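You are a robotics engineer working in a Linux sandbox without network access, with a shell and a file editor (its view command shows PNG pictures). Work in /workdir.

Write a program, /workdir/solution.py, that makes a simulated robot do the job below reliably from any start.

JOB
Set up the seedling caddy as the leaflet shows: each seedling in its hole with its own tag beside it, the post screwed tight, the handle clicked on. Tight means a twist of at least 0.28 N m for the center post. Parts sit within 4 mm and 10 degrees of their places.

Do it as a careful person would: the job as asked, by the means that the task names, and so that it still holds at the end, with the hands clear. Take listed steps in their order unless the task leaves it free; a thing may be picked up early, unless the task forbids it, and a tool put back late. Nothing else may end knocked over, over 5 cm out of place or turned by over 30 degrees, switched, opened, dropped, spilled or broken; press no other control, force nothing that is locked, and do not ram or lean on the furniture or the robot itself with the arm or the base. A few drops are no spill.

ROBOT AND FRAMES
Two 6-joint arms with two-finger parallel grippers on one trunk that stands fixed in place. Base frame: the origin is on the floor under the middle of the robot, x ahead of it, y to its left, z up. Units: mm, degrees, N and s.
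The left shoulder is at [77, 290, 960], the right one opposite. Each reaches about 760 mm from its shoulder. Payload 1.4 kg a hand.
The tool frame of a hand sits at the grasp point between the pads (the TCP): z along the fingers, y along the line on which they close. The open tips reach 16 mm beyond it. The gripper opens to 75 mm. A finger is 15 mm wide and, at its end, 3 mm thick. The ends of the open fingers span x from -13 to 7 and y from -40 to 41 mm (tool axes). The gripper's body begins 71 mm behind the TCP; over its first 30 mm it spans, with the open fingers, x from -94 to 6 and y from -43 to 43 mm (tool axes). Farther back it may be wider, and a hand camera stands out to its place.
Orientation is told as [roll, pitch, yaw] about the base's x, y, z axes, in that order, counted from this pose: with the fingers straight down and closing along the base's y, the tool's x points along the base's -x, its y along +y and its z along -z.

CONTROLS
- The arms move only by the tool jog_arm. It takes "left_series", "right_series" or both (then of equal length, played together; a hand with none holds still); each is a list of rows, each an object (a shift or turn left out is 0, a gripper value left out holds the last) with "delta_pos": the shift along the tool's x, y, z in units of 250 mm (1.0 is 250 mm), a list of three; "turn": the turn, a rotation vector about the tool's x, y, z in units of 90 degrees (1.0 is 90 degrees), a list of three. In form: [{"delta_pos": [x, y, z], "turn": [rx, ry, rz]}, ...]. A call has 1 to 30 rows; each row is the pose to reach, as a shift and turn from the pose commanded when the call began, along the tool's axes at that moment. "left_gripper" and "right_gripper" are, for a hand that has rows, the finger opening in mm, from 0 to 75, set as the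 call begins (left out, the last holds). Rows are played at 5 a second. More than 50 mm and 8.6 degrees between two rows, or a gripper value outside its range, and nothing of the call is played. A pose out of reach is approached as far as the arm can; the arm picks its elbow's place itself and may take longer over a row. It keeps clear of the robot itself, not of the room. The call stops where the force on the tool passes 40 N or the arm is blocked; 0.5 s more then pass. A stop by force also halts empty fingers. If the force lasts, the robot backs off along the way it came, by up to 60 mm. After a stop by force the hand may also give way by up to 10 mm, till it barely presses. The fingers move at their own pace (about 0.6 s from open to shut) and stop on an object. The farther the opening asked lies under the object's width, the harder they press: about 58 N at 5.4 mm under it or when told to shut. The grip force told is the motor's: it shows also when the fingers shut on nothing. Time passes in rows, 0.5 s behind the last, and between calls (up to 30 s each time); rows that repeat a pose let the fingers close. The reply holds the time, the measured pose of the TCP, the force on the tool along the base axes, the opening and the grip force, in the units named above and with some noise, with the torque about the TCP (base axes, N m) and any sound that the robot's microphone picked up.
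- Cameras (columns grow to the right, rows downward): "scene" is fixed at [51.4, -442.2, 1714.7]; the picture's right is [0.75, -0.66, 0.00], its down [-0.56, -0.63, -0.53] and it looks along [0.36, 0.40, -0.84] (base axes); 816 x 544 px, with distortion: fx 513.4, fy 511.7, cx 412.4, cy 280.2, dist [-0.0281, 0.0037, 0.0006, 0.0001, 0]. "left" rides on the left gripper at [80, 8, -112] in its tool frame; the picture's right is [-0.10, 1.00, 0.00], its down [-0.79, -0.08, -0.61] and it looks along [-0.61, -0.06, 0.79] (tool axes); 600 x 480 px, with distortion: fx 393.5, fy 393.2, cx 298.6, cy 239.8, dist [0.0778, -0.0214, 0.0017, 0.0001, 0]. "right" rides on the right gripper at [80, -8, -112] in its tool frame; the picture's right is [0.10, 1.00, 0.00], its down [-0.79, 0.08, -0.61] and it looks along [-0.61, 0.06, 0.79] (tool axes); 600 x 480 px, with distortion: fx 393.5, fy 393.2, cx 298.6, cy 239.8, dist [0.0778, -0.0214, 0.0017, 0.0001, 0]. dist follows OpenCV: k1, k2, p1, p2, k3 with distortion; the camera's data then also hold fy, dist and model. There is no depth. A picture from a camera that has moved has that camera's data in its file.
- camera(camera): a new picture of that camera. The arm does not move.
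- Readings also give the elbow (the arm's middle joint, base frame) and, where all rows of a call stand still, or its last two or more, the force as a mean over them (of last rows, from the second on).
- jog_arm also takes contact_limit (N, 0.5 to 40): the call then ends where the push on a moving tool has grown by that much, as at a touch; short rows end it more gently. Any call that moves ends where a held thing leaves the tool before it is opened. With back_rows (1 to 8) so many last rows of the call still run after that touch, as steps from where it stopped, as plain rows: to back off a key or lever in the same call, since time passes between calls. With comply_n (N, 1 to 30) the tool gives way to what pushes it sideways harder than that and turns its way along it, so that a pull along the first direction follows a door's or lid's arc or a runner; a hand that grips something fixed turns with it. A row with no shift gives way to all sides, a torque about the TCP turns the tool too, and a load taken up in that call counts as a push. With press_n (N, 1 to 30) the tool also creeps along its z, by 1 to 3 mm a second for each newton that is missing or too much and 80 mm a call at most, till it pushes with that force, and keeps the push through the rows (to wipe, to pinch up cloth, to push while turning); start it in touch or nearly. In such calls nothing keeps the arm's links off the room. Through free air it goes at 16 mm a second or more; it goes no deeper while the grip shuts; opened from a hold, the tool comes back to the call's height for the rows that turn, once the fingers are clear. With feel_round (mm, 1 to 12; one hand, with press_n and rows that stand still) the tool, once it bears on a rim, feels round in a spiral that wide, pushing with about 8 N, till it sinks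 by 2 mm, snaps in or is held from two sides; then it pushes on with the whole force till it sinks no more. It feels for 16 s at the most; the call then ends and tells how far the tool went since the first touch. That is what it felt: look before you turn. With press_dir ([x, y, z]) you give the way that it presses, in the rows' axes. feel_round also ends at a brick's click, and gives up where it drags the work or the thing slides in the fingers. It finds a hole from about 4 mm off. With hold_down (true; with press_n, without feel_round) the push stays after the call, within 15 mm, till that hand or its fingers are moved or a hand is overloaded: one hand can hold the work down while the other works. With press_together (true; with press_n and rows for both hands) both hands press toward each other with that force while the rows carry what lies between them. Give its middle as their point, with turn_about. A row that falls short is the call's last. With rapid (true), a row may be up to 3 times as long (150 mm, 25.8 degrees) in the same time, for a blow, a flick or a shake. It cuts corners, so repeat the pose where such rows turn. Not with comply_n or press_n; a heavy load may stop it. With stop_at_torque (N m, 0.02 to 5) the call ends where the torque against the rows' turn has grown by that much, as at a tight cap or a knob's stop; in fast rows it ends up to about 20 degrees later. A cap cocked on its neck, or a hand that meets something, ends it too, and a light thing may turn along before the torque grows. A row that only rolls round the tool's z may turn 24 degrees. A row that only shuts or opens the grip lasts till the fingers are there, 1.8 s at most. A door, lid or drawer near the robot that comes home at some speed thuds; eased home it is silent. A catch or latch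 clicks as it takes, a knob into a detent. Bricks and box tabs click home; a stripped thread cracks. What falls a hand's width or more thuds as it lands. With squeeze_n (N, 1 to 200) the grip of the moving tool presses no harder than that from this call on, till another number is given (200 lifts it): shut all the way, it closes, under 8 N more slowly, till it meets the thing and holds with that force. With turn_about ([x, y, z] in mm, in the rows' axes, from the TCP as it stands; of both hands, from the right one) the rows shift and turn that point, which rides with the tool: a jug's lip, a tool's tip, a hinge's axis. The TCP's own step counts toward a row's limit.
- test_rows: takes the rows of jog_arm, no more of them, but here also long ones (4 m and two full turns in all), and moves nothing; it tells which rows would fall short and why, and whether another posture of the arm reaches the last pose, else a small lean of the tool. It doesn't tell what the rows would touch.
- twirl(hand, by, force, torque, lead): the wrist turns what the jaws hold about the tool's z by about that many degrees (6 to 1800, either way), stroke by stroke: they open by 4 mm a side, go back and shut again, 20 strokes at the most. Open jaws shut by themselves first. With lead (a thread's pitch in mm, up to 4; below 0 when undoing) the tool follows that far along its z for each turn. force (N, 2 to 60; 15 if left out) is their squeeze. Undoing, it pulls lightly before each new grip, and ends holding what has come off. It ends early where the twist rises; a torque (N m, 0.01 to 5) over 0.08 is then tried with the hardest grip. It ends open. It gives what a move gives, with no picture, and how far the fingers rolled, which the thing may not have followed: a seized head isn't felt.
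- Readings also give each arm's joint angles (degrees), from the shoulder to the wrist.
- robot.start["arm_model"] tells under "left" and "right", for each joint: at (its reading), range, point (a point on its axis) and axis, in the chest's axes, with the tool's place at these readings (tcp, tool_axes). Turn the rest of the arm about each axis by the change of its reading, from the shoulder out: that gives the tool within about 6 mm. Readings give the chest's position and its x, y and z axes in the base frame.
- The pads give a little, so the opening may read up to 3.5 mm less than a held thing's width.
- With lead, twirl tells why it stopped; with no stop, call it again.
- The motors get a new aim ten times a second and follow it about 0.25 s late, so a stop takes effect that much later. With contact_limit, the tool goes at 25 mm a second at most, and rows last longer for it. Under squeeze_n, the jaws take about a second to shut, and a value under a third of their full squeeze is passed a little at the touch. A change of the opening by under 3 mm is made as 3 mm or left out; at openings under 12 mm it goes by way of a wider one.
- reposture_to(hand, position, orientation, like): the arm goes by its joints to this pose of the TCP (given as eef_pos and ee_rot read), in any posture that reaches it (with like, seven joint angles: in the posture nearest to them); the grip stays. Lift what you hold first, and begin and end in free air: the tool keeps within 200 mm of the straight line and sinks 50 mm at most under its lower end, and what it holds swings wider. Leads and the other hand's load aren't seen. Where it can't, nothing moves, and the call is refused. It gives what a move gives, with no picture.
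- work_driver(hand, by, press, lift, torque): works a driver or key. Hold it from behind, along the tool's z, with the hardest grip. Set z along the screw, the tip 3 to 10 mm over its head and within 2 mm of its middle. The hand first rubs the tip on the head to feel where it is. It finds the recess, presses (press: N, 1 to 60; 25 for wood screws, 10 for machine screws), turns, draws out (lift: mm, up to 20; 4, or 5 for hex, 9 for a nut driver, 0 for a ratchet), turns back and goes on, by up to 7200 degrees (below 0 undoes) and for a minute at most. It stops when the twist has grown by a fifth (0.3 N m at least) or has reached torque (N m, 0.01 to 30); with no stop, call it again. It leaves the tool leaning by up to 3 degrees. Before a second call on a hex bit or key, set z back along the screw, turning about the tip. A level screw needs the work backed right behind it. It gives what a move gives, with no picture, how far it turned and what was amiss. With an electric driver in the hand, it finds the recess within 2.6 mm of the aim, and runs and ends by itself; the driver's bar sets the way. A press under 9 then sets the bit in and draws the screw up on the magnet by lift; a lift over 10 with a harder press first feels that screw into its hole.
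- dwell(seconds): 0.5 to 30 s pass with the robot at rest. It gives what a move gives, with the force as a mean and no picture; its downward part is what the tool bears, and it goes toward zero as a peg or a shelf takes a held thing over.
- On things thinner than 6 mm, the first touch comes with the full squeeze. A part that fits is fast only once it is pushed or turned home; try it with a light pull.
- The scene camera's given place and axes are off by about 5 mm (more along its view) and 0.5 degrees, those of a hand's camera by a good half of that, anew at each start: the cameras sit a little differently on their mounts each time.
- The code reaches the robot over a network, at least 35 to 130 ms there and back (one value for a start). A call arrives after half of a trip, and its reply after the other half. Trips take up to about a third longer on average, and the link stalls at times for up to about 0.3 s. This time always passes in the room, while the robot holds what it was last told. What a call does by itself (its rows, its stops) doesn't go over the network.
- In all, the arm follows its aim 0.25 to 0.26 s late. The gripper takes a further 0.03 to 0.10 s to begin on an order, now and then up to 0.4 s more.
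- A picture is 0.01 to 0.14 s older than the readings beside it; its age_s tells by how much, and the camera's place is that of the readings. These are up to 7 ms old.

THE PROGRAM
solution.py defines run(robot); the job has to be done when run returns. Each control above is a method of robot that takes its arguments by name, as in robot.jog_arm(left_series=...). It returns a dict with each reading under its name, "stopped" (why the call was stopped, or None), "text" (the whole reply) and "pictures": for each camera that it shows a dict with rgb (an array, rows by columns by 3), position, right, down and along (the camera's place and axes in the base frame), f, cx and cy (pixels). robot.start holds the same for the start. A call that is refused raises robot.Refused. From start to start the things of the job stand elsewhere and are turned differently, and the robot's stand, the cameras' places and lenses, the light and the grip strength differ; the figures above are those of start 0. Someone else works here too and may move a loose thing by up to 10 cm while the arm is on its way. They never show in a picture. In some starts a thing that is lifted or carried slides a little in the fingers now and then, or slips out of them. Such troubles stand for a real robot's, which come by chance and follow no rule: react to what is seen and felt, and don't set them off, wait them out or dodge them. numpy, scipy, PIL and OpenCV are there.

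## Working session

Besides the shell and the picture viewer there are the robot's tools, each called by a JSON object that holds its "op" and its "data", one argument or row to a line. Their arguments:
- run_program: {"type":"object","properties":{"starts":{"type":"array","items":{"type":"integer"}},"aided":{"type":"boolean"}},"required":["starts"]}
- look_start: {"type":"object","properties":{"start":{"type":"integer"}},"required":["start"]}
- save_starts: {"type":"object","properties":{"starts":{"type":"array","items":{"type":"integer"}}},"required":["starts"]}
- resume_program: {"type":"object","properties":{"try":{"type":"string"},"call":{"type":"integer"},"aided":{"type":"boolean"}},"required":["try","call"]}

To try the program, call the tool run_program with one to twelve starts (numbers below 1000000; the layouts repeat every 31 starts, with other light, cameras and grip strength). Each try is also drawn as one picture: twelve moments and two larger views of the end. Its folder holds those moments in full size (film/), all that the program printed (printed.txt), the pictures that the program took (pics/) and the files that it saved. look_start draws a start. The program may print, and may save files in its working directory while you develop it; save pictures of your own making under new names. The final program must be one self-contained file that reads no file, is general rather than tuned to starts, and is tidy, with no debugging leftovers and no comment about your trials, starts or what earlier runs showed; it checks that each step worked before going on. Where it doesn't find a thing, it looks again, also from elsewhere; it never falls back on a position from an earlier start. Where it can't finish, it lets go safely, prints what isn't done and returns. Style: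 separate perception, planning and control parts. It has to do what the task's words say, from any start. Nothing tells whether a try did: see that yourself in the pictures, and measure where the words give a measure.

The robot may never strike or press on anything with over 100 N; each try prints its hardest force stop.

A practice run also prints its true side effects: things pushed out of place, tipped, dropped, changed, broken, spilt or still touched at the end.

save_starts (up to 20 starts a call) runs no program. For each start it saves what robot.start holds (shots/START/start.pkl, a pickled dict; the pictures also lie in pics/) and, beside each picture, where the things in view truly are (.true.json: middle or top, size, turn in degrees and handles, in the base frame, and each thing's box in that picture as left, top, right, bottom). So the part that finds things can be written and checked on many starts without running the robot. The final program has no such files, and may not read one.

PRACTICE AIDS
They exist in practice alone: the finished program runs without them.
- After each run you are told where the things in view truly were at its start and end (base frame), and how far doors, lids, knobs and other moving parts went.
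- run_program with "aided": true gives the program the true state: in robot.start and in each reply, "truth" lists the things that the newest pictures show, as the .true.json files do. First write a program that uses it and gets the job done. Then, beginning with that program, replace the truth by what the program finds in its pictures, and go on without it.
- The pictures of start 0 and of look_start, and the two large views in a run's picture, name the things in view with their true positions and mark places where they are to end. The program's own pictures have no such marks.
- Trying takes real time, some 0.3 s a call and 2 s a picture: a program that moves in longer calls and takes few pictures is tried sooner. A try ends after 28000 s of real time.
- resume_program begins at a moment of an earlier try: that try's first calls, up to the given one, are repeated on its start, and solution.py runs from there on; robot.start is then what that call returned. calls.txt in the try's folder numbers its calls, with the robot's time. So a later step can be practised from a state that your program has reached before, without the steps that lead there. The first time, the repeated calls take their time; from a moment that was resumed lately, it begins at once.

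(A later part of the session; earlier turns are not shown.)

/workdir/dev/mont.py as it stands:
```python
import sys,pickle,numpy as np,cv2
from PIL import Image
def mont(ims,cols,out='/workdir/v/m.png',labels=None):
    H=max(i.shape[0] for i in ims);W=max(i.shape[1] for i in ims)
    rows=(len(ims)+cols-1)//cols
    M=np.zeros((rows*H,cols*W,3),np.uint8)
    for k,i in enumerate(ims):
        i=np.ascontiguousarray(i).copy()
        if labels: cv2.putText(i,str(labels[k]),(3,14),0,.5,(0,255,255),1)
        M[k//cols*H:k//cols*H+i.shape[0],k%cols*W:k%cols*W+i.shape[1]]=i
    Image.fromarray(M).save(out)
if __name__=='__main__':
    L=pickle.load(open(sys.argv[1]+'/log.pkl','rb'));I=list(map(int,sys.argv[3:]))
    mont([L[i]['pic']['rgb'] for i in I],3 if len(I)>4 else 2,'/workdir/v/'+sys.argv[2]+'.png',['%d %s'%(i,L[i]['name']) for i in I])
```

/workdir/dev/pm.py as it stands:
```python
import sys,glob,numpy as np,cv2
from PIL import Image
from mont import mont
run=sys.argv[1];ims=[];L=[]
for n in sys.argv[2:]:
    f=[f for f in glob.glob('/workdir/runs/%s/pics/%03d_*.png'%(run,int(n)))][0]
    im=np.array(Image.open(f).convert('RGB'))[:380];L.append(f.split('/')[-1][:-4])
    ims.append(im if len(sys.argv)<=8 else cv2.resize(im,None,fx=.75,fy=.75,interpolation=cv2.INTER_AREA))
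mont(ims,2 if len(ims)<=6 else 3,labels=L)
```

View /workdir/v/m197.png

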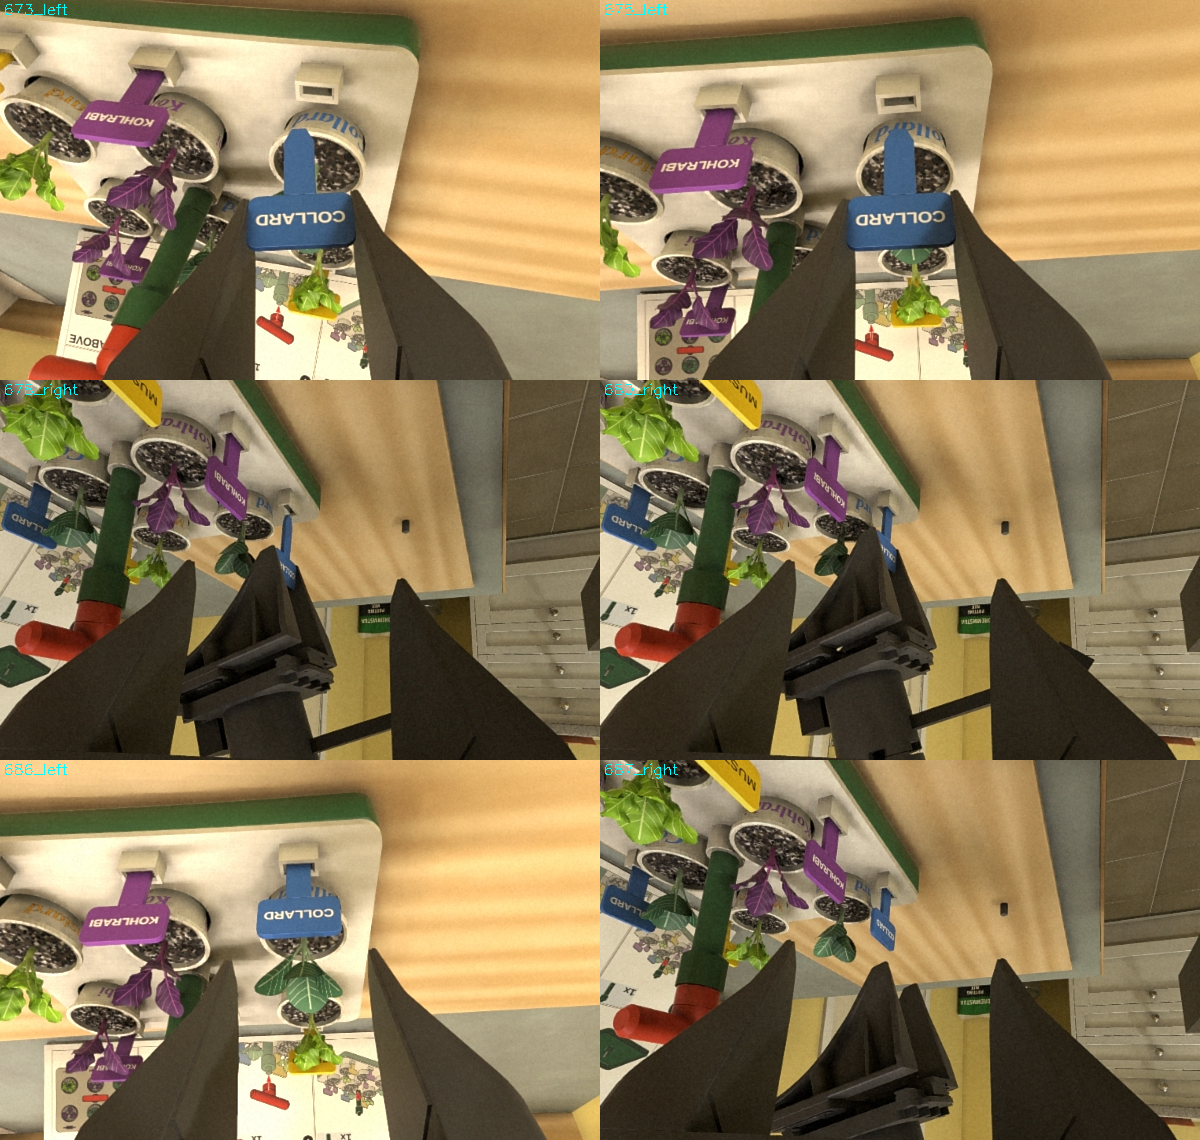

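View /workdir/v/m213.png

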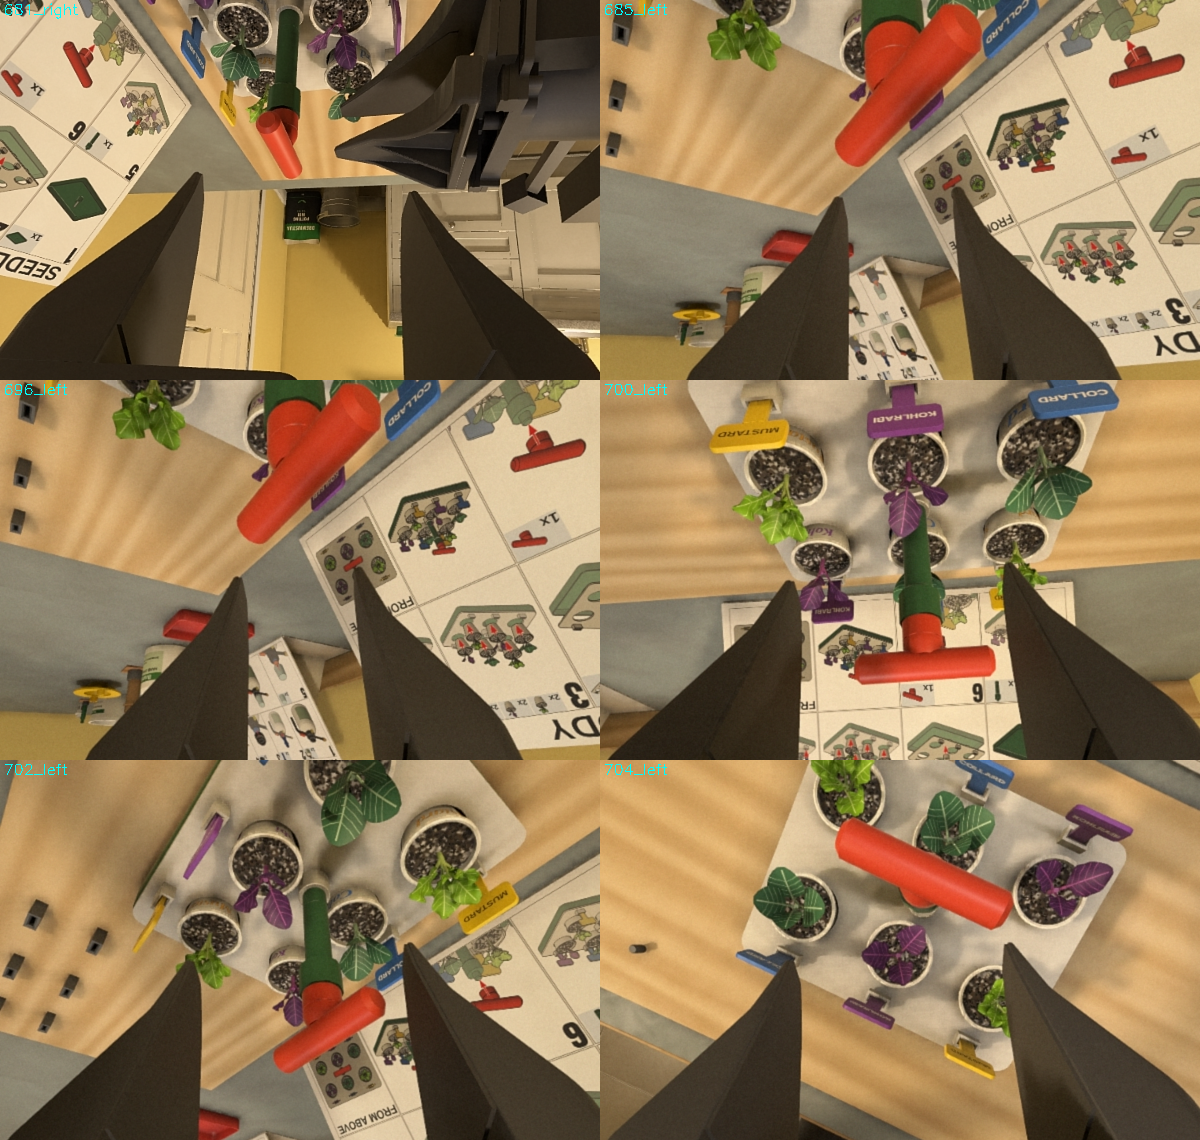

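```bash
cd /workdir/dev; cat src/50_planning.py
```

```text
# ---------------------------------------------------------------------------------------------------
# Planning: where to look from, how to grasp, and which way to go
# ---------------------------------------------------------------------------------------------------

STANDOFF = 50.0
LIFT = 35.0
HOVER = 20.0
NEVER = np.inf


class Obstacles:
    """Placed solids, for clearance tests."""

    def __init__(self, placed):
        self.planes, bounds = [], []
        for solid, frame in placed:
            normals, corners = solid.planes[:, :3] @ frame[:3, :3].T, carry(frame, solid.corners)
            self.planes.append((normals.T, solid.planes[:, 3] - normals @ frame[:3, 3] + 3 * solid.soft))
            bounds.append((corners.min(0), corners.max(0)))
        self.low, self.high = np.moveaxis(np.array(bounds), 1, 0)

    def clearance(self, frames, skin, enough=15.0):
        """For each pose of a skin of points, its distance from the nearest solid, up to what is enough."""
        points = carry(frames.reshape(-1, 4, 4), skin)
        least = np.full(len(points), enough)
        low, high = self.low - enough, self.high + enough
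        near = np.all((points.min(1)[:, None] < high) & (points.max(1)[:, None] > low), -1)
        for index in np.flatnonzero(near.any(0)):
            chosen = np.flatnonzero(near[:, index])
            rows, columns = np.nonzero(np.all((points[chosen] > low[index]) & (points[chosen] < high[index]), -1))
            normals, offsets = self.planes[index]
            np.minimum.at(least, chosen[rows], (points[chosen[rows], columns] @ normals + offsets).max(1))
        return least.reshape(frames.shape[:-2])


def lines(frames, ways, distances):
    """Each pose shifted along its way by each of the distances."""
    return pose(np.asarray(ways)[..., None, :] * np.asarray(distances, float)[:, None]) @ frames[..., None, :, :]


def extremes(points):
    return points[ConvexHull(points).vertices]


def shortfall(values, least, ample):
    """A cost of 1 at the least value that will do, falling to 0 at an ample one."""
    return np.where(values < least, NEVER, (np.clip(ample - values, 0, None) / (ample - least)) ** 2)


def cheapest(bounds, extra_cost):
    """The index and cost of the best choice, where extra costs are slow to get and never negative."""
    best = (None, NEVER)
    for index in np.argsort(bounds):
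        if bounds[index] >= best[1]:
            break
        best = min(best, (index, bounds[index] + extra_cost(index)), key=lambda pair: pair[1])
    return best


def subdivided(side, corners, shift, angle):
    """Joint angles along straight lines through the corners, in steps of the tool no longer than given."""
    steps = [corners[:1]]
    for start, end in zip(corners, corners[1:]):
        tools = tool_at(side, np.linspace(start, end, 13))
        changes = change_between(tools[:-1], tools[1:])
        count = int(np.ceil(12 * max(length(changes[:, :3]).max() / shift, length(changes[:, 3:]).max() / angle)))
        steps.append(np.linspace(start, end, count + 1)[1:])
    return np.vstack(steps)


def next_aim(aim, misses, leeway):
    """Shifts the aim toward where a hole most likely lies, after pecks that missed it at these offsets."""
    spots = np.column_stack(grid(np.linspace(-4, 4, 33), np.linspace(-4, 4, 33), [0])) * leeway
    chances = (1 + (length(spots) / (2 * leeway)) ** 2) ** -2
    for miss in misses:
        chances *= 1 - 0.9 * np.exp(-(length((spots - miss)[:, :2]) / leeway) ** 2)
    step = np.clip(0.7 * (spots[chances.argmax()] - misses[-1]) * (1, 1, 0), -2 * leeway, 2 * leeway)
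    return np.clip(aim + step, -7 * leeway, 7 * leeway)


def off_centre(side, tools, point):
    """How far a point lies toward the border of the picture, which is at 1."""
    seen = carry(inverse(tools @ camera_mount(side)), point)
    across, down = (np.degrees(np.arctan2(seen[..., axis], seen[..., 2])) for axis in (0, 1))
    return np.maximum(np.abs(across) / 35, np.abs(down + 6) / 24)


@dataclass(eq=False)
class Berth:
    """A place for a thing: its equally good poses in the caddy's frame, and the lift at which it comes free there."""
    shape: Shape
    poses: np.ndarray
    depth: float = 0.0
    kind: str = None

    @classmethod
    def upright(cls, shape, place, depth, kind=None):
        return cls(shape, pose(place, rot(Z, np.arange(0, 360, shape.period or 15.0))), depth, kind)

    @property
    def name(self):
        return f"{self.kind} {self.shape.name}" if self.kind else self.shape.name

    def miss(self, caddy, frame):
        """How far a pose is from the berth: its middle across and above it (mm), and in angle."""
        changes = change_between(self.poses @ pose(self.shape.centre), inverse(caddy) @ frame @ pose(self.shape.centre))
        angle = length(changes[:, 3:]).min() if self.shape.period else angle_between(caddy[:3, 2], frame[:3, 2])
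        return length(changes[0, :2]), changes[0, 2], angle

    def holds(self, caddy, thing):
        across, above, angle = self.miss(caddy, thing.frame)
        return not thing.held and thing.kind == self.kind and across < 5 and -6 < above < 3 and angle < self.shape.lean


POST_SEAT, THREAD, SNAP = PLATE_SEAT + HUB_TOP, 5.5, 1.5
PLATE_BERTH = Berth.upright(PLATE, PLATE_SEAT * Z, STUD_TIP - PLATE_SEAT + 4)
CUP_BERTHS = [Berth.upright(CUP, (*at, TRAY_FLOOR), PLATE_SEAT - TRAY_FLOOR, kind) for at, kind in LEAFLET.items()]
TAG_BERTHS = [Berth.upright(TAG, (*at, PLATE_SEAT), SOCKET_TOP, kind) for at, kind in SOCKETS.items()]
POST_BERTH = Berth.upright(POST, POST_SEAT * Z, STUD_TIP - POST_SEAT)
POST_LOOSE = Berth.upright(POST, (POST_SEAT + THREAD) * Z, POST_BERTH.depth - THREAD)
HANDLE_BERTH = Berth.upright(HANDLE, (POST_SEAT + POST_SHOULDER) * Z, POST_TOP - POST_SHOULDER)
HANDLE_LOOSE = Berth.upright(HANDLE, (POST_SEAT + POST_SHOULDER + SNAP) * Z, HANDLE_BERTH.depth - SNAP)
HANDLE_ANY_WAY = replace(HANDLE_LOOSE, poses=HANDLE_LOOSE.poses[0] @ pose(axes=rot(Z, np.arange(0, 360, 10.0))))


@dataclass
class Transfer:
    """One carry: the arm, the tool in the thing's frame, where it ends, and the open hand's way at each end."""
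    side: int
    grasp: np.ndarray
    berth: Berth
    goal: np.ndarray
    way_in: np.ndarray
    way_out: np.ndarray
    opening: float
    cost: float


class Station:
    """Rates the tool poses at which one arm takes a thing up or sets it down."""
    WAYS = np.array([0.0, 0.5, 1.0])
    GRAZE = 9.0

    def __init__(self, planner, side, thing, opening, rise=LIFT):
        self.planner, self.side, self.shape, self.rise = planner, side, thing.shape, rise
        self.obstacles = Obstacles([(solid, shifted(frame, -self.GRAZE * Z) if solid in BENCH.solids[:2] else frame)
                                    for solid, frame in planner.world.solids(without=[thing])])
        self.open_hand = hand_skin(side, opening)
        self.extremes = extremes(self.open_hand)
        self.least_gap = -5 if thing.held else 1
        self.known = {}

    def bound(self, frames, grasps):
        """For each pose of the thing and each grasp, the cost that follows from the floor and the arm's posture."""
        tools = frames[..., None, :, :] @ grasps
        floors = carry(frames, self.shape.corners)[..., 2].min(-1, keepdims=True)
        costs = (angle_between(tools[..., :3, 2], -Z) / 50) ** 2
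        heights = tools[..., 2, :3] @ self.extremes.T + tools[..., 2, 3:] - np.minimum(floors, BOARD_TOP)[..., None]
        costs += 2 * shortfall((heights + 9 * (self.extremes[:, 2] > 0)).min(-1), 6, 12)
        usable = costs < NEVER
        room = self.planner.room(self.side, lines(tools[usable], Z, (0, self.rise))).min(-1)
        costs[usable] += 3 * shortfall(room, 3, 20)
        return costs + self.planner.distaste(self.side, tools)

    def rate(self, frame, grasp):
        """The cost of how tight it is there, and the best way for the open hand to come or go."""
        tool = frame @ grasp
        key = np.round(tool[:3] * (30, 30, 30, 1)).astype(int).tobytes()
            self.known[key] = self.examine(frame, tool)

    def examine(self, frame, tool):
        if self.obstacles.clearance(tool, self.open_hand, 2.0) < 1.5:
            return NEVER, Z
        ways = unit(np.outer(self.WAYS, Z) - np.outer(1 - self.WAYS, tool[:3, 2]))
        stops = lines(tool, ways, (0, 8, 18, 32, STANDOFF))
        gaps = self.obstacles.clearance(stops, self.open_hand, 12.0)
        own = Obstacles([(solid, frame) for solid in self.shape.solids]).clearance(stops, self.open_hand, 4.0)
        costs = 4 * shortfall(gaps.min(1), 1.5, 9) + shortfall(gaps[:, -1], 4, 12)
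        costs += shortfall(own.min(1), self.least_gap, 4) + shortfall(self.planner.room(self.side, stops).min(1), 2, 8)
        costs += 2 * np.clip(off_centre(self.side, stops[:, -1], carry(frame, self.shape.centre)) - 0.5, 0, 1) ** 2
        rise = self.obstacles.clearance(lines(tool, Z, (15, LIFT)), hand_skin(self.side, self.shape.width), 8.0)
        return costs.min() + 2 * shortfall(rise.min(), 1.5, 8), ways[costs.argmin()]


class Errand:
    """Plans how one thing gets to a berth: in one carry, or with stopovers at which it is grasped anew.

    A makeshift errand also considers the spare grasps, and opens the fingers less.
    """
    REGRASP, MOST_CARRIES = 3.0, 3

    def __init__(self, planner, thing, berth, holder, makeshift=False):
        shape = thing.shape
        self.world, self.thing, self.berth = planner.world, thing, berth
        self.opening = shape.width + 9 if makeshift else shape.opening
        rise = max(LIFT, berth.depth + HOVER)
        self.stations = [Station(planner, side, thing, self.opening, rise) for side in SIDES.values()]
        present = [inverse(thing.in_tool)[None]] if thing.held else []
        self.grasps = np.vstack([*present, shape.grasps, *(shape.spare_grasps if makeshift else ())])
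        self.holds = list(itertools.product(self.stations, self.grasps))
        self.holder = holder

    def plan(self):
        """The first carry, with the cost of the whole errand; None if there is no way."""
        direct = self.search([], NEVER)
        if self.thing.settled or direct and direct.cost < self.REGRASP + 2:
            return direct
        return self.search(self.stopovers(), direct.cost if direct else NEVER) or direct

    def search(self, stopovers, limit):
        """Takes the cheapest chain by the bounds and looks at it closely, till one bears the close look."""
        ends = [(None, None)] + [(berth, goal) for berth in (self.berth, *stopovers) for goal in berth.poses]
        frames = np.array([self.thing.frame] + [self.world.caddy @ goal for _, goal in ends[1:]])
        costs = np.hstack([station.bound(frames, self.grasps) for station in self.stations])
        ways = {}
        if self.thing.held:
            present = 0 if self.holder == self.stations[0].side else len(self.grasps)
            costs[0] = np.where(np.arange(len(self.holds)) == present, 0, NEVER)
            ways[0, present] = Z
        while True:
            cost, chain = self.cheapest_chain(costs)
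            if cost >= limit:
                return None
            if all(link in ways for link in chain):
                (station, grasp), end = self.holds[chain[0][1]], ends[chain[1][0]]
                return Transfer(station.side, grasp, *end, ways[chain[0]], ways[chain[1]], self.opening, cost)
            for place, hold in set(chain) - set(ways):
                station, grasp = self.holds[hold]
                extra, ways[place, hold] = station.rate(frames[place], grasp)
                costs[place, hold] += extra

    def cheapest_chain(self, costs):
        """The cost and the pairs of place and hold, from row 0 of the table to one of the berth's rows."""
        first_stop = 1 + len(self.berth.poses)
        waiting = np.where(np.arange(len(costs)) < first_stop, 0.0, NEVER)
        waiting[0], stages = NEVER, []
        for _ in range(self.MOST_CARRIES if first_stop < len(costs) else 1):
            open_rows = np.flatnonzero(waiting < NEVER)
            totals = costs[open_rows] + waiting[open_rows, None]
            onward = costs + totals.min(0)
            stages.append((onward.argmin(1), open_rows[totals.argmin(0)]))
            waiting[first_stop:] = onward[first_stop:].min(1) + self.REGRASP
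        place, chain = 0, []
        for holds, places in reversed(stages):
            if not 0 < place < first_stop:
                chain += [(place, holds[place]), (places[holds[place]], holds[place])]
                place = chain[-1][0]
        return onward[0].min(), chain

    def stopovers(self):
        """Free holes and sockets, and free places on the board."""
        shape, bench, caddy = self.thing.shape, self.world.bench, self.world.caddy
        obstacles = self.stations[0].obstacles
        free = [Berth(shape, other.poses[::1 if shape.period else 6], other.depth) for other in CUP_BERTHS + TAG_BERTHS
                if other.shape is shape and other is not self.berth
                and all(other.miss(caddy, thing.frame)[0] > 30 or thing.held for thing in self.world.all(shape))]
        free += [HANDLE_ANY_WAY] * (shape is HANDLE)
        x, y = grid(np.arange(-150, 91, 60), np.arange(-360, 361, 60))
        places = np.column_stack([x, y, 0 * x])
        spots, standing = carry(bench, places)[:, None, :2], obstacles.high[:, 2] > BOARD_TOP + 2
        gaps = length(spots - np.clip(spots, obstacles.low[standing, :2], obstacles.high[standing, :2])).min(1)
        places = places[(gaps > shape.radius + 15) & (x > shape.radius - 195)]
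        rests = [shape.resting(rest.tilt, np.arange(0, 360, 30.0)) for rest in shape.rests if rest.steady]
        return free + [Berth(shape, inverse(caddy) @ bench @ shifted(poses, place))
                       for place in places[::1 + len(places) // 14] for poses in rests]


class Planner:
    MARGIN = 22.0
    RAISING = np.array([0, -1, 0, 1, 0, 0])
    SIGHT = rot(Y, -24) @ Z
    SWEEP_STEP, SWEEP_STEPS = 6.0, 27

    def __init__(self, world):
        self.world, self.calibration = world, world.calibration
        self.shunned = {1: [], -1: []}

    def distaste(self, side, tools):
        """A cost for tool poses near those at which the arm has failed."""
        costs = np.zeros(tools.shape[:-2])
        for failed in self.shunned[side]:
            turned = 3 - np.sum(tools[..., :3, :3] * failed[:3, :3], (-1, -2))
            costs += 4 * np.exp(-turned / np.radians(25) ** 2 - (length((tools - failed)[..., :3, 3]) / 30) ** 2)
        return costs

    def room(self, side, tools):
        return room_left(self.calibration.readings_for(side, tools))

    def tools(self, side, joints):
        return self.calibration.tool(Stance(side, joints, joints, 0))

    def park(self, side):
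        return joints_for(side, pose((258, 473 * side, 1000), hand_axes(40 * side, 10)))

    def route(self, side, start, end, skin, without=()):
        """Corners of a clear way between two sets of joint readings, raised no more than needed; or None."""
        obstacles = Obstacles(self.world.solids(without))
        at_ends = obstacles.clearance(self.tools(side, np.array([start, end])), skin, self.MARGIN)
        best = (-NEVER, None)
        for rises in sorted(itertools.product((0, 4, 9, 15, 23, 33), repeat=2), key=sum):
            raised = np.array([start, end]) + np.outer(rises, self.RAISING)
            corners = np.array([start, *np.minimum(raised, np.maximum([start, end], HIGHEST - 3)), end])
            tools = self.tools(side, subdivided(side, corners, 14, 4))
            run = np.concatenate([[0], np.cumsum(length(np.diff(tools[:, :3, 3], axis=0)))])
            needed = np.minimum(self.MARGIN, np.minimum(at_ends[0] + run / 4, at_ends[1] + (run[-1] - run) / 4) - 2)
            gaps = obstacles.clearance(tools, skin, self.MARGIN)
            if np.all(gaps >= needed):
                return corners
            best = max(best, ((gaps - np.minimum(needed, 8)).min(), corners), key=lambda pair: pair[0])
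        return best[1] if best[0] >= 0 else None

    def lookout(self, side, target, distance, earlier, floor, without, toward):
        """A tool pose from which the camera sees a point, unlike the earlier camera places; None if there is none."""
        def dislike(sights, _):
            repeats = sum(shortfall(angle_between(sights, eye - target), -1, 35) for eye in earlier)
            return 2 * repeats + (angle_between(sights, toward) / 35) ** 2

        return self.best_view(side, target + 12 * np.array([X, -X, Y, -Y, Z]), [distance], floor, without, dislike)

    def side_view(self, side, thing, mouth):
        """A tool pose from which the free arm sees a held thing's foot, across the line of sight of the holding arm."""
        own_sight = unit(self.calibration.camera(self.world.bystander)[:3, 3] - mouth)
        wrist = carry(self.calibration.tool(self.world.bystander), WRIST_TO_TOOL)

        def dislike(sights, tools):
            costs = 4 * (unit(sights) @ own_sight) ** 2 + ((length(sights) - 200) / 130) ** 2
            costs += ((angle_between(sights, Z) - 55) / 15) ** 2
            if thing.shape.thin:
                face_on = np.abs(unit(sights) @ thing.frame[:3, 0])
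                return costs + shortfall(face_on, EDGE_ON + 0.05, 0.4) + 6 * face_on ** 2
            return costs + 2 * shortfall(length(carry(tools, extremes(hand_skin(side, 75))) - wrist).min(-1), 100, 150)

        foot = mouth + np.vstack([np.outer(np.arange(2, 40, 6), Z), 5 * X + 2 * Z, -5 * X + 2 * Z])
        return self.best_view(side, foot, np.arange(230, 441, 30), BOARD_TOP, [thing], dislike)

    def best_view(self, side, points, distances, floor, without, dislike):
        """The tool pose with a free view of the points whose line from them to the camera is least disliked."""
        azimuths, tilts, distances = grid(np.arange(-180, 180, 15), np.arange(-30, 61, 7.5), distances)
        axes = hand_axes(azimuths, tilts)
        sights = -distances[:, None] * (axes @ self.SIGHT)
        eyes = points.mean(0) + sights
        tools = pose(eyes - axes @ camera_mount(side)[:3, 3], axes)
        costs = 2 * shortfall(self.room(side, tools), 4, 25) + dislike(sights, tools) + self.distaste(side, tools)
        costs[tools[:, 2, 3] < floor] = NEVER
        placed, obstacles, skin = self.world.solids(without), Obstacles(self.world.solids()), hand_skin(side, 75)

        def hindrance(index):
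            hidden = blocked(eyes[index], points, placed).mean()
            return 3 * hidden + shortfall(obstacles.clearance(tools[index], skin, 35.0), 20, 35)

        index, cost = cheapest(costs, hindrance)
        return tools[index] if cost < NEVER else None

    def escape(self, side, tool, skin, without):
        """The tool pose to which a hand gets away most freely."""
        homeward = unit((shoulder(side) - tool[:3, 3]) * (1, 1, 0))
        ways = unit(np.array([Z, Z - tool[:3, 2], -tool[:3, 2], Z + homeward / 2]))
        stops = lines(tool, ways, (10, 25, STANDOFF))
        merits = Obstacles(self.world.solids(without)).clearance(stops, skin, 8.0).sum(1) - np.arange(4) / 2
        return stops[np.argmax(merits + 5 * np.minimum(self.room(side, stops).min(1) - 2, 0)), -1]

    def free_shift(self, shift):
        """As much of a shift of the caddy as the things round it allow."""
        base, shares = self.world.base, np.linspace(0, 1, 11)
        outline = crease(rounded(98, 122, 12, 3 - PLATE_SEAT), 8)[:, :3]
        skin = np.vstack([outline + rise * Z for rise in (0, 13, 26)])
        gaps = Obstacles(self.world.solids(self.world.riders())).clearance(lines(base.frame, shift, shares), skin, 2.5)
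        return shift * shares[np.cumprod(gaps >= min(gaps[0], 2.0)).sum() - 1]

    def sweep(self, post):
        """The arm and the longest clockwise run of tool poses round an upright post's origin."""
        choices = []
        for side, tilt in itertools.product(SIDES.values(), range(0, 51, 10)):
            station = Station(self, side, post, POST.opening)
            grasps = grips(hand_axes(np.arange(720, 0, -self.SWEEP_STEP), tilt), POST_GRIP * Z, 6)
            tools = shifted(grasps, post.frame[:3, 3])
            free = self.room(side, tools) > 8
            free[free] = station.obstacles.clearance(tools[free], station.open_hand, 8.0) > 5 if free.any() else False
            run = max(np.split(grasps, np.flatnonzero(~free)), key=len)[1:]
            spare = max(0, len(run) - self.SWEEP_STEPS)
            choices.append((len(run) - spare - tilt / 8, side, run[spare // 2:][:self.SWEEP_STEPS]))
        _, side, run = max(choices, key=lambda choice: choice[0])
        if len(run) < 6:
            raise Trouble("no hand can turn the post")
        return side, run

    def push(self, point, without):
        """The arm and the tool pose with which the shut fingers best push down on a point."""
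        azimuths, tilts = grid(np.arange(0, 360, 10), np.arange(0, 61, 5))
        axes = hand_axes(azimuths, tilts)
        tools = grips(axes, point - np.minimum(tilts / 5, 6)[:, None] * axes[:, :, 0], 0)
        obstacles, choices = Obstacles(self.world.solids(without)), []
        for side in SIDES.values():
            costs = (tilts / 40) ** 2
            costs += 2 * shortfall(self.room(side, lines(tools, Z, (0, LIFT))).min(1), 3, 20)
            skin = hand_skin(side, 0)
            index, cost = cheapest(costs, lambda index: shortfall(obstacles.clearance(tools[index], skin, 20.0), 8, 20))
            choices.append((cost, side, index))
        cost, side, index = min(choices, key=lambda choice: choice[0])
        if cost == NEVER:
            raise Trouble("no hand can push there")
        return side, tools[index]
```

```bash
cd /workdir/dev; cat src/70_job.py; cat dbg.py e1.py
```

```text
# ---------------------------------------------------------------------------------------------------
# The job
# ---------------------------------------------------------------------------------------------------

class Job(Fitter):
    TRIES = 10
    FAR, NEAR = 522.0, 512.0
    SPOTS = {1: ((30, 320), (-140, 270)), -1: ((50, -260), (70, -420), (-130, -230), (-130, -320))}
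    HAUNTS = {TAG: ((-130, -230), (-130, -320)), CUP: ((50, -260), (70, -420), (60, -540), (-50, -330)),
              PLATE: ((30, 320),), POST: ((-140, 270), (-60, 400)), HANDLE: ((-140, 270), (-200, 370), (-60, 450))}
    SLANTS = (Z - 0.7 * X, Z - 0.4 * X + 0.5 * Y, Z - 0.4 * X - 0.5 * Y, Z)

    def __init__(self, robot):
        super().__init__(robot)
        self.mishaps = (Trouble, robot.Refused)
        self.tours_in_vain = 0

    def survey(self):
        """Finds the tray, calibrates each arm on it, and looks over each arm's side of the bench."""
        for side in (1, -1):
            self.arm = self.arms[side]
            self.park()
        for x, y in ((480, 80), (480, -80), (480, 240), (400, 80), (600, 80)):
            if not self.world.base:
                self.view(np.array([x, y, BOARD_TOP]), 430, [])
        if not self.world.base:
            raise Trouble("the tray is not in sight")
        for side in (-1, 1):
            self.use(side)
            earlier = []
            for distance in (380, 300, 340, 290):
                self.view(carry(self.world.caddy, 30 * Z), distance, earlier, [self.world.base])
            self.world.calibration.copy_landmark(TRAY, BENCH)
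            for spot in self.SPOTS[side]:
                self.view(carry(self.world.bench, (*spot, 20)), 320, [], self.world.things, self.SLANTS[0])

    def unclear(self):
        return [thing for thing in self.world.things
                if not thing.held and (thing.doubted or thing.shape.kind_colours and not thing.kind)]

    def tour(self):
        """Spots and slants for a search: first where the missing things are mostly kept, then all over the bench."""
        if self.tours_in_vain >= 2:
            return
        for slant in self.SLANTS[1:]:
            for shape, spots in self.HAUNTS.items():
                yield from ((spot, slant) for spot in spots if self.world.lacks(shape))
        for slant in self.SLANTS[::3]:
            for y in range(-540, 460, 165):
                yield from (((x, y), slant) for x in ((-160, 0, 130) if y % 2 else (130, 0, -160)))
        self.tours_in_vain += 1

    def take_stock(self):
        """Looks again till each thing is known: first where an unclear one was, then elsewhere."""
        world, eyes, tour = self.world, {}, self.tour()
        slants = collections.defaultdict(lambda: list(self.SLANTS))
        while self.unclear() or any(map(world.lacks, STOCK)):
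            thing = next((thing for thing in self.unclear() if slants[thing]), None)
            if thing:
                distance = 230 if thing not in eyes and not thing.is_landmark else 330
                self.view(thing.middle, distance, eyes.setdefault(thing, []), [thing], slants[thing].pop(0))
                continue
            spot, slant = next(tour, (None, None))
            if spot is None:
                missing = [shape.name for shape in STOCK if world.lacks(shape)] or ["kind of a seedling or tag"]
                raise Trouble(f"the {missing[0]} is not to be seen")
            self.view(carry(world.bench, (*spot, 20)), 340, [], world.things, slant)

    def choose(self, berth):
        """The thing for a berth: one that is on the caddy already, or else of twins the left one for the left berth."""
        world = self.world
        twins = [other for other in CUP_BERTHS + TAG_BERTHS if other.name == berth.name and other is not berth]
        things = [thing for thing in world.all(berth.shape) if thing.kind == berth.kind]
        for twin in twins:
            gaps = [twin.miss(world.caddy, thing.frame)[0] for thing in things]
            if min(gaps, default=NEVER) < 20:
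                things.pop(np.argmin(gaps))
        if not things:
            for thing in world.all(berth.shape):
                thing.votes *= thing.settled
            raise Trouble(f"no {berth.name} is left")
        leftward = np.sign(sum(berth.poses[0, 1, 3] - twin.poses[0, 1, 3] for twin in twins))
        return max(things, key=lambda thing: (berth.miss(world.caddy, thing.frame)[0] < 20,
                                              world.over_caddy(thing.middle), leftward * thing.middle[1]))

    def fill(self, berth):
        """Carries the right thing, by stopovers if need be, till it is seen in the berth."""
        if self.held and (self.plan is None or berth is PLATE_BERTH):
            self.lay_aside()
        elif self.held:
            self.replan(berth)
        for _ in range(6):
            self.take_stock()
            if not self.held:
                thing = self.choose(berth)
                thing.settled = berth.holds(self.world.caddy, thing)
                if thing.settled:
                    return thing
                if berth is PLATE_BERTH and not self.world.over_caddy(thing.middle):
                    self.preview(thing, berth)
                self.take(thing, berth)
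            self.set_down(berth)
        raise Trouble(f"the {berth.name} does not sit in its place")

    def lay_plate(self):
        self.fill(PLATE_BERTH)
        self.world.cover()

    def draw_near(self):
        """Slides a far caddy nearer, so that the hand gets to the far sockets without touching the plants."""
        for _ in range(2):
            self.take_stock()
            place = self.world.caddy[:3, 3]
            shift = self.planner.free_shift(np.array([self.NEAR - place[0], self.world.bench[1, 3] - place[1], 0]))
            if place[0] > self.FAR and length(shift) > 5:
                self.drag(self.world.base, shift, 0)

    def fit_post(self):
        self.take_stock()
        if not self.world.one(POST).settled:
            self.fill(POST_LOOSE)
        post = self.world.one(POST)
        self.screw(post)
        if not POST_BERTH.holds(self.world.caddy, post):
            raise Trouble("the post is not down on the plate")

    def put_back(self):
        """Slides the caddy back toward where it stood."""
        for _ in range(2):
            self.take_stock()
            shift = self.planner.free_shift((self.world.bench - self.world.caddy)[:3, 3] * (1, 1, 0))
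            if length(shift) > 25:
                self.drag(self.world.one(POST), shift, 8)

    def fit_handle(self):
        self.press(self.fill(HANDLE_LOOSE))
        if not self.clicked:
            raise Trouble("the handle has not clicked")

    def review(self):
        """Looks at the seedlings and tags afresh, and mends what is out of place."""
        world, earlier = self.world, []
        if self.held:
            self.lay_aside()
        for thing in world.all(CUP) + world.all(TAG):
            thing.doubted, thing.settled = True, False
        for slant in self.SLANTS[:3]:
            self.view(carry(world.caddy, 60 * Z), 300, earlier, world.things, slant)
        for berth in CUP_BERTHS + TAG_BERTHS:
            self.fill(berth)

    def inspect(self):
        self.review()
        for berth in (POST_BERTH, HANDLE_BERTH):
            if not berth.holds(self.world.caddy, self.world.one(berth.shape)):
                raise Trouble(f"the {berth.name} does not sit in its place")

    def clear_hands(self, put_down):
        if self.held:
            put_down()
        self.park()

    def persist(self, step):
        """Tries a step again after each trouble. Returns whether it got done."""
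        for attempt in range(self.TRIES):
            try:
                if attempt:
                    self.recover()
                step()
                return True
            except self.mishaps as trouble:
                print(f"Trouble: {trouble}")
        return False

    def steps(self):
        """The steps in the leaflet's order, each with its name."""
        return [("find the parts", self.survey), ("lay the plate on the tray", self.lay_plate),
                ("bring the caddy within reach", self.draw_near),
                *((f"set a {berth.name}", functools.partial(self.fill, berth)) for berth in CUP_BERTHS + TAG_BERTHS),
                ("check the seedlings and tags", self.review),
                ("screw the post tight", self.fit_post), ("put the caddy where it stood", self.put_back),
                ("click the handle on", self.fit_handle), ("check the caddy", self.inspect)]

    def work(self):
        left = self.steps()
        while left and self.persist(left[0][1]):
            left.pop(0)
        if not any(self.persist(functools.partial(self.clear_hands, way)) for way in (self.lay_aside, self.hand_back)):
            left.append(("take the hand away", None))
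        print("Not done: " + "; ".join(name for name, _ in left) if left else "The caddy is set up.")


def run(robot):
    Job(robot).work()


# ---- dev only ----
import pickle, time, io, base64, zlib, os
import builtins
def print(*a,**k):
    with open('log.txt','a') as f: builtins.print(*a,file=f)
np.set_printoptions(precision=2,suppress=True,linewidth=190)
SHAPES={s.name:s for s in (TRAY,PLATE,CUP,TAG,POST,HANDLE,BENCH,TRUNK)}
BERTHS=[PLATE_BERTH,*CUP_BERTHS,*TAG_BERTHS,POST_BERTH,HANDLE_BERTH,HANDLE_ANY_WAY,POST_LOOSE,HANDLE_LOOSE]
CLASSES={c.__name__:c for c in list(globals().values()) if isinstance(c,type) and c.__module__==__name__}
class DBG: robot=None;calls=0;truth=None;pics=0;t0=time.time();job=None;quiet=False;fits=[];log=[]
class Pk(pickle.Pickler):
    def persistent_id(s,o):
        if isinstance(o,Shape): return ('s',o.name)
        if o is DBG.robot: return ('r',)
        if DBG.robot is not None and o is DBG.robot.Refused: return ('f',)
        if isinstance(o,type) and o.__name__ in CLASSES: return ('c',o.__name__)
        for i,b in enumerate(BERTHS):
            if o is b: return ('b',i)
class Up(pickle.Unpickler):
    def persistent_load(s,p): return (DBG.robot.Refused if DBG.robot else Trouble) if p[0]=='f' else SHAPES[p[1]] if p[0]=='s' else DBG.robot if p[0]=='r' else BERTHS[p[1]] if p[0]=='b' else CLASSES[p[1]]
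def dumps(o):
    f=io.BytesIO();Pk(f).dump(o);return f.getvalue()
def mark(name,*extra):
    open('mark_%s.pkl'%name,'wb').write(dumps((DBG.calls,DBG.job,extra)));print('MARK',name,'call',DBG.calls)
def restore(robot,blob):
    DBG.robot=Spy(robot);DBG.calls,DBG.job,extra=Up(io.BytesIO(zlib.decompress(base64.b64decode(blob)))).load();return (DBG.job,*extra)
class Spy:
    def __init__(s,r): s.r=r;s.Refused=r.Refused;s.start={k:v for k,v in r.start.items() if k not in('pictures','truth')}
    def __getattr__(s,n):
        def f(**k):
            r=getattr(s.r,n)(**k);DBG.calls+=1;DBG.last=r
            if n=='camera': DBG.truth=r.get('truth');DBG.pic=r['pictures'][k['camera']];return r
            DBG.clock=r.get('clock')
            snd={k:v for k,v in r.items() if not k.startswith(('left','right','chest','clock','text','stopped','pictures','truth','stops'))}
            if 'out of reach' in r.get('text',''): print('   ! SHORT',DBG.calls,[l for l in r['text'].split('\n') if 'out of reach' in l])
            if r.get('stopped') or snd: print('   !',DBG.calls,r.get('stopped'),snd)
            return {k:v for k,v in r.items() if k not in('pictures','truth')}
        return f
def true_err(w,t):
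    T=DBG.truth or [];b=[x for x in T if 'board' in x['name']]
    if b: DBG.board=np.array(b[0]['centre'],float)
    c=[x for x in T if t.shape.name in x['name']]
    if not c or not hasattr(DBG,'board'): return ''
    m=carry(inverse(w.bench)@t.frame,{CUP:44*Z,PLATE:3.5*Z}.get(t.shape,t.shape.centre))
    o=np.array([DBG.board[0]+20,DBG.board[1],750]);x=min(c,key=lambda x:length(x['centre']-o-m))
    return 'true %s yaw %s tilt %s err %s'%(x['centre']-o,x.get('yaw'),x.get('tilt'),m-(x['centre']-o))
def tell(t,tag=''):
    w=DBG.job.world;f=inverse(w.bench)@t.frame
    print('  ',tag,t.name,'seen' if w.just_saw(t) else 'UNSEEN',f[:3,3],'yaw %.1f tilt %.1f'%(heading(f[:3,0]),t.tilt),true_err(w,t))
def overlay(w,v):
    im=np.clip(v.rgb,0,255).astype(np.uint8).copy();im=cv2.resize(im,None,fx=2,fy=2,interpolation=cv2.INTER_CUBIC)
    for t in w.things:
        for u in v.pixels(edges_of(v,t.shape,t.frame,w.solids([t]))[0]): cv2.circle(im,tuple(np.round((u+.5)*2-.5).astype(int).tolist()),1,(0,255,255) if w.just_saw(t) else (255,0,0),-1)
    return im
_measure=Observer.measure
def measure(s,t,*a,**k):
    f=_measure(s,t,*a,**k);DBG.fits.append((t,f));return f
Observer.measure=measure
_observe=Observer.observe
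def observe(s):
    w=s.world;DBG.fits=[];t0=time.time()
    if DBG.keep: open('obs_%03d.pkl'%(w.pictures+1),'wb').write(dumps((w,DBG.pic,s.stance,DBG.truth)))
    _observe(s)
    print(' pic %d c%d %s %.1fs'%(w.pictures,DBG.calls,'LR'[s.stance.side<0],time.time()-t0),len(w.things),''.join(t.shape.name[:2].title() for t in w.things if w.just_saw(t)),'|',' '.join('%s:%d/%d'%(t.shape.name[:2],f.agreed,f.seen) for t,f in DBG.fits if f.seen>12 and (f.quality<.7 or t.in_tool is not None or t.is_landmark)),'DOUBT '+','.join(t.name for t in w.things if t.doubted) if any(t.doubted for t in w.things) else '')
    cv2.imwrite('ov_%03d.jpg'%w.pictures,overlay(w,s.view)[:760,:,::-1],[1,85])
DBG.keep=True
Observer.observe=observe
def begin(robot):
    DBG.robot=Spy(robot);DBG.job=Job(DBG.robot);return DBG.job
def off(arm,tool,point=np.zeros(3)): return np.r_[carry(arm.tool,point)-carry(tool,point),change_between(tool,arm.tool)[3:]]

def wrap(cls,name,after=None,before=None):
    f=getattr(cls,name)
    def g(s,*a,**k):
        if before: before(s,*a)
        r=f(s,*a,**k)
        if after: after(s,r,*a)
        return r
    setattr(cls,name,g)
def _plan(s,p,thing,berth):
    a=(thing.frame@p.grasp)[:3,2];b=(s.world.caddy@p.goal@p.grasp)[:3,2]
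    print('PLAN t=%.0f'%DBG.clock,thing.name,'LR'[p.side<0],'cost %.1f tilt %.0f>%.0f az %.0f>%.0f'%(p.cost,angle_between(a,-Z),angle_between(b,-Z),heading(a),heading(b)),p.goal[:3,3],'' if p.berth is berth else 'STOPOVER');tell(thing,'before')
wrap(Worker,'approach',_plan)
wrap(Worker,'take',lambda s,r,t,b:(print('    width',s.arm.opening,s.arm.reading('finger_force'),change_between(inverse(s.plan.grasp),t.in_tool)),tell(t,'held')))
wrap(Worker,'set_down',lambda s,r,b:tell(DBG.carried,'after'),lambda s,b:setattr(DBG,'carried',s.held))
def go_on(j,first,last=99):
    w=j.world
    for i,(name,step) in list(enumerate(j.steps()))[first:last]:
        print('STEP',i,name,'t=%.0f'%getattr(DBG,'clock',0),'real %.0f'%(time.time()-DBG.t0))
        if not j.persist(step): print('FAILED',name);break
        if i==0:
            for t in w.things[1:]: tell(t)
        mark('s%d'%(i+1))
    any(j.persist(functools.partial(j.clear_hands,way)) for way in (j.lay_aside,j.hand_back))
    if DBG.truth:
        for t in w.things[1:]: tell(t)
    print('END t=%.0f real %.0f'%(DBG.clock,time.time()-DBG.t0))
wrap(Worker,'drag',lambda s,r,t,shift,rise:(print('   dragged',shift),tell(s.world.base)))
wrap(Worker,'peck',lambda s,r,aim:(print('     peck',aim[:2],s.offset()[:2],'%.1f'%s.sunk(),s.arm.reading('contact_force')),s.spotter_out and tell(s.held,'spotted')))
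wrap(Worker,'lower',lambda s,r:print('     down',s.offset(),s.arm.reading('contact_force')))
wrap(Fitter,'stroke',lambda s,r,*a:(print('     stroke',r),tell(s.world.one(POST))))
_fol=Arm.follow
def _follow(s,legs,extra=0.0,**k):
    _fol(s,legs,extra,**k)
    if np.ndim(extra): print('     twist',s.reading('torque'),s.reading('contact_force'),s.opening)
Arm.follow=_follow
def run(robot):
    j=begin(robot);go_on(j,0)
```

```bash
cd /workdir/dev; ls ../runs/040_start197/pics/*.png | tail -22 | xargs -n1 basename | tr '\n' ' '; python3 pm.py 040_start197 $(ls ../runs/040_start197/pics/*.png | tail -15 | head -9 | xargs -n1 basename | cut -c1-3); tail -50 ../runs/040_start197/calls.txt | cut -c1-150
```

```text
595_left.png 605_left.png 613_left.png 616_left.png 622_left.png 625_left.png 629_right.png 635_right.png 641_left.png 642_right.png 646_left.png 657_left.png 660_left.png 663_left.png 665_left.png 668_left.png 673_left.png 675_left.png 678_right.png 680_right.png 686_left.png 687_right.png 580 1280.1 s jog_arm
581 1282.7 s jog_arm
582 1282.7 s camera
583 1283.2 s camera
584 1288.8 s jog_arm
585 1295.1 s jog_arm
586 1296.7 s jog_arm
587 1296.7 s camera
588 1300.6 s jog_arm
589 1302.3 s jog_arm
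590 1305.3 s jog_arm
591 1308.3 s jog_arm
592 1311.2 s jog_arm
593 1313.3 s jog_arm
594 1314.4 s jog_arm
595 1316.4 s jog_arm
596 1318.5 s jog_arm
597 1320.3 s jog_arm
598 1320.3 s camera
599 1322.2 s jog_arm
600 1324.0 s jog_arm
601 1324.0 s camera
602 1327.8 s jog_arm
603 1327.9 s camera
604 1332.5 s jog_arm
605 1332.5 s camera
606 1335.0 s jog_arm
607 1337.6 s jog_arm
608 1337.6 s camera
609 1340.6 s jog_arm
610 1343.2 s jog_arm
611 1344.3 s jog_arm
612 1346.5 s jog_arm
613 1346.5 s camera
614 1348.5 s jog_arm
615 1348.6 s camera
616 1350.3 s jog_arm
617 1355.8 s jog_arm
618 1355.8 s camera
619 1358.2 s jog_arm
620 1358.2 s camera
621 1359.9 s jog_arm
622 1362.1 s jog_arm
623 1363.0 s jog_arm
624 1364.8 s jog_arm
625 1367.3 s jog_arm
626 1367.4 s camera
627 1367.8 s camera
628 1373.7 s jog_arm
629 1377.2 s jog_arm
```

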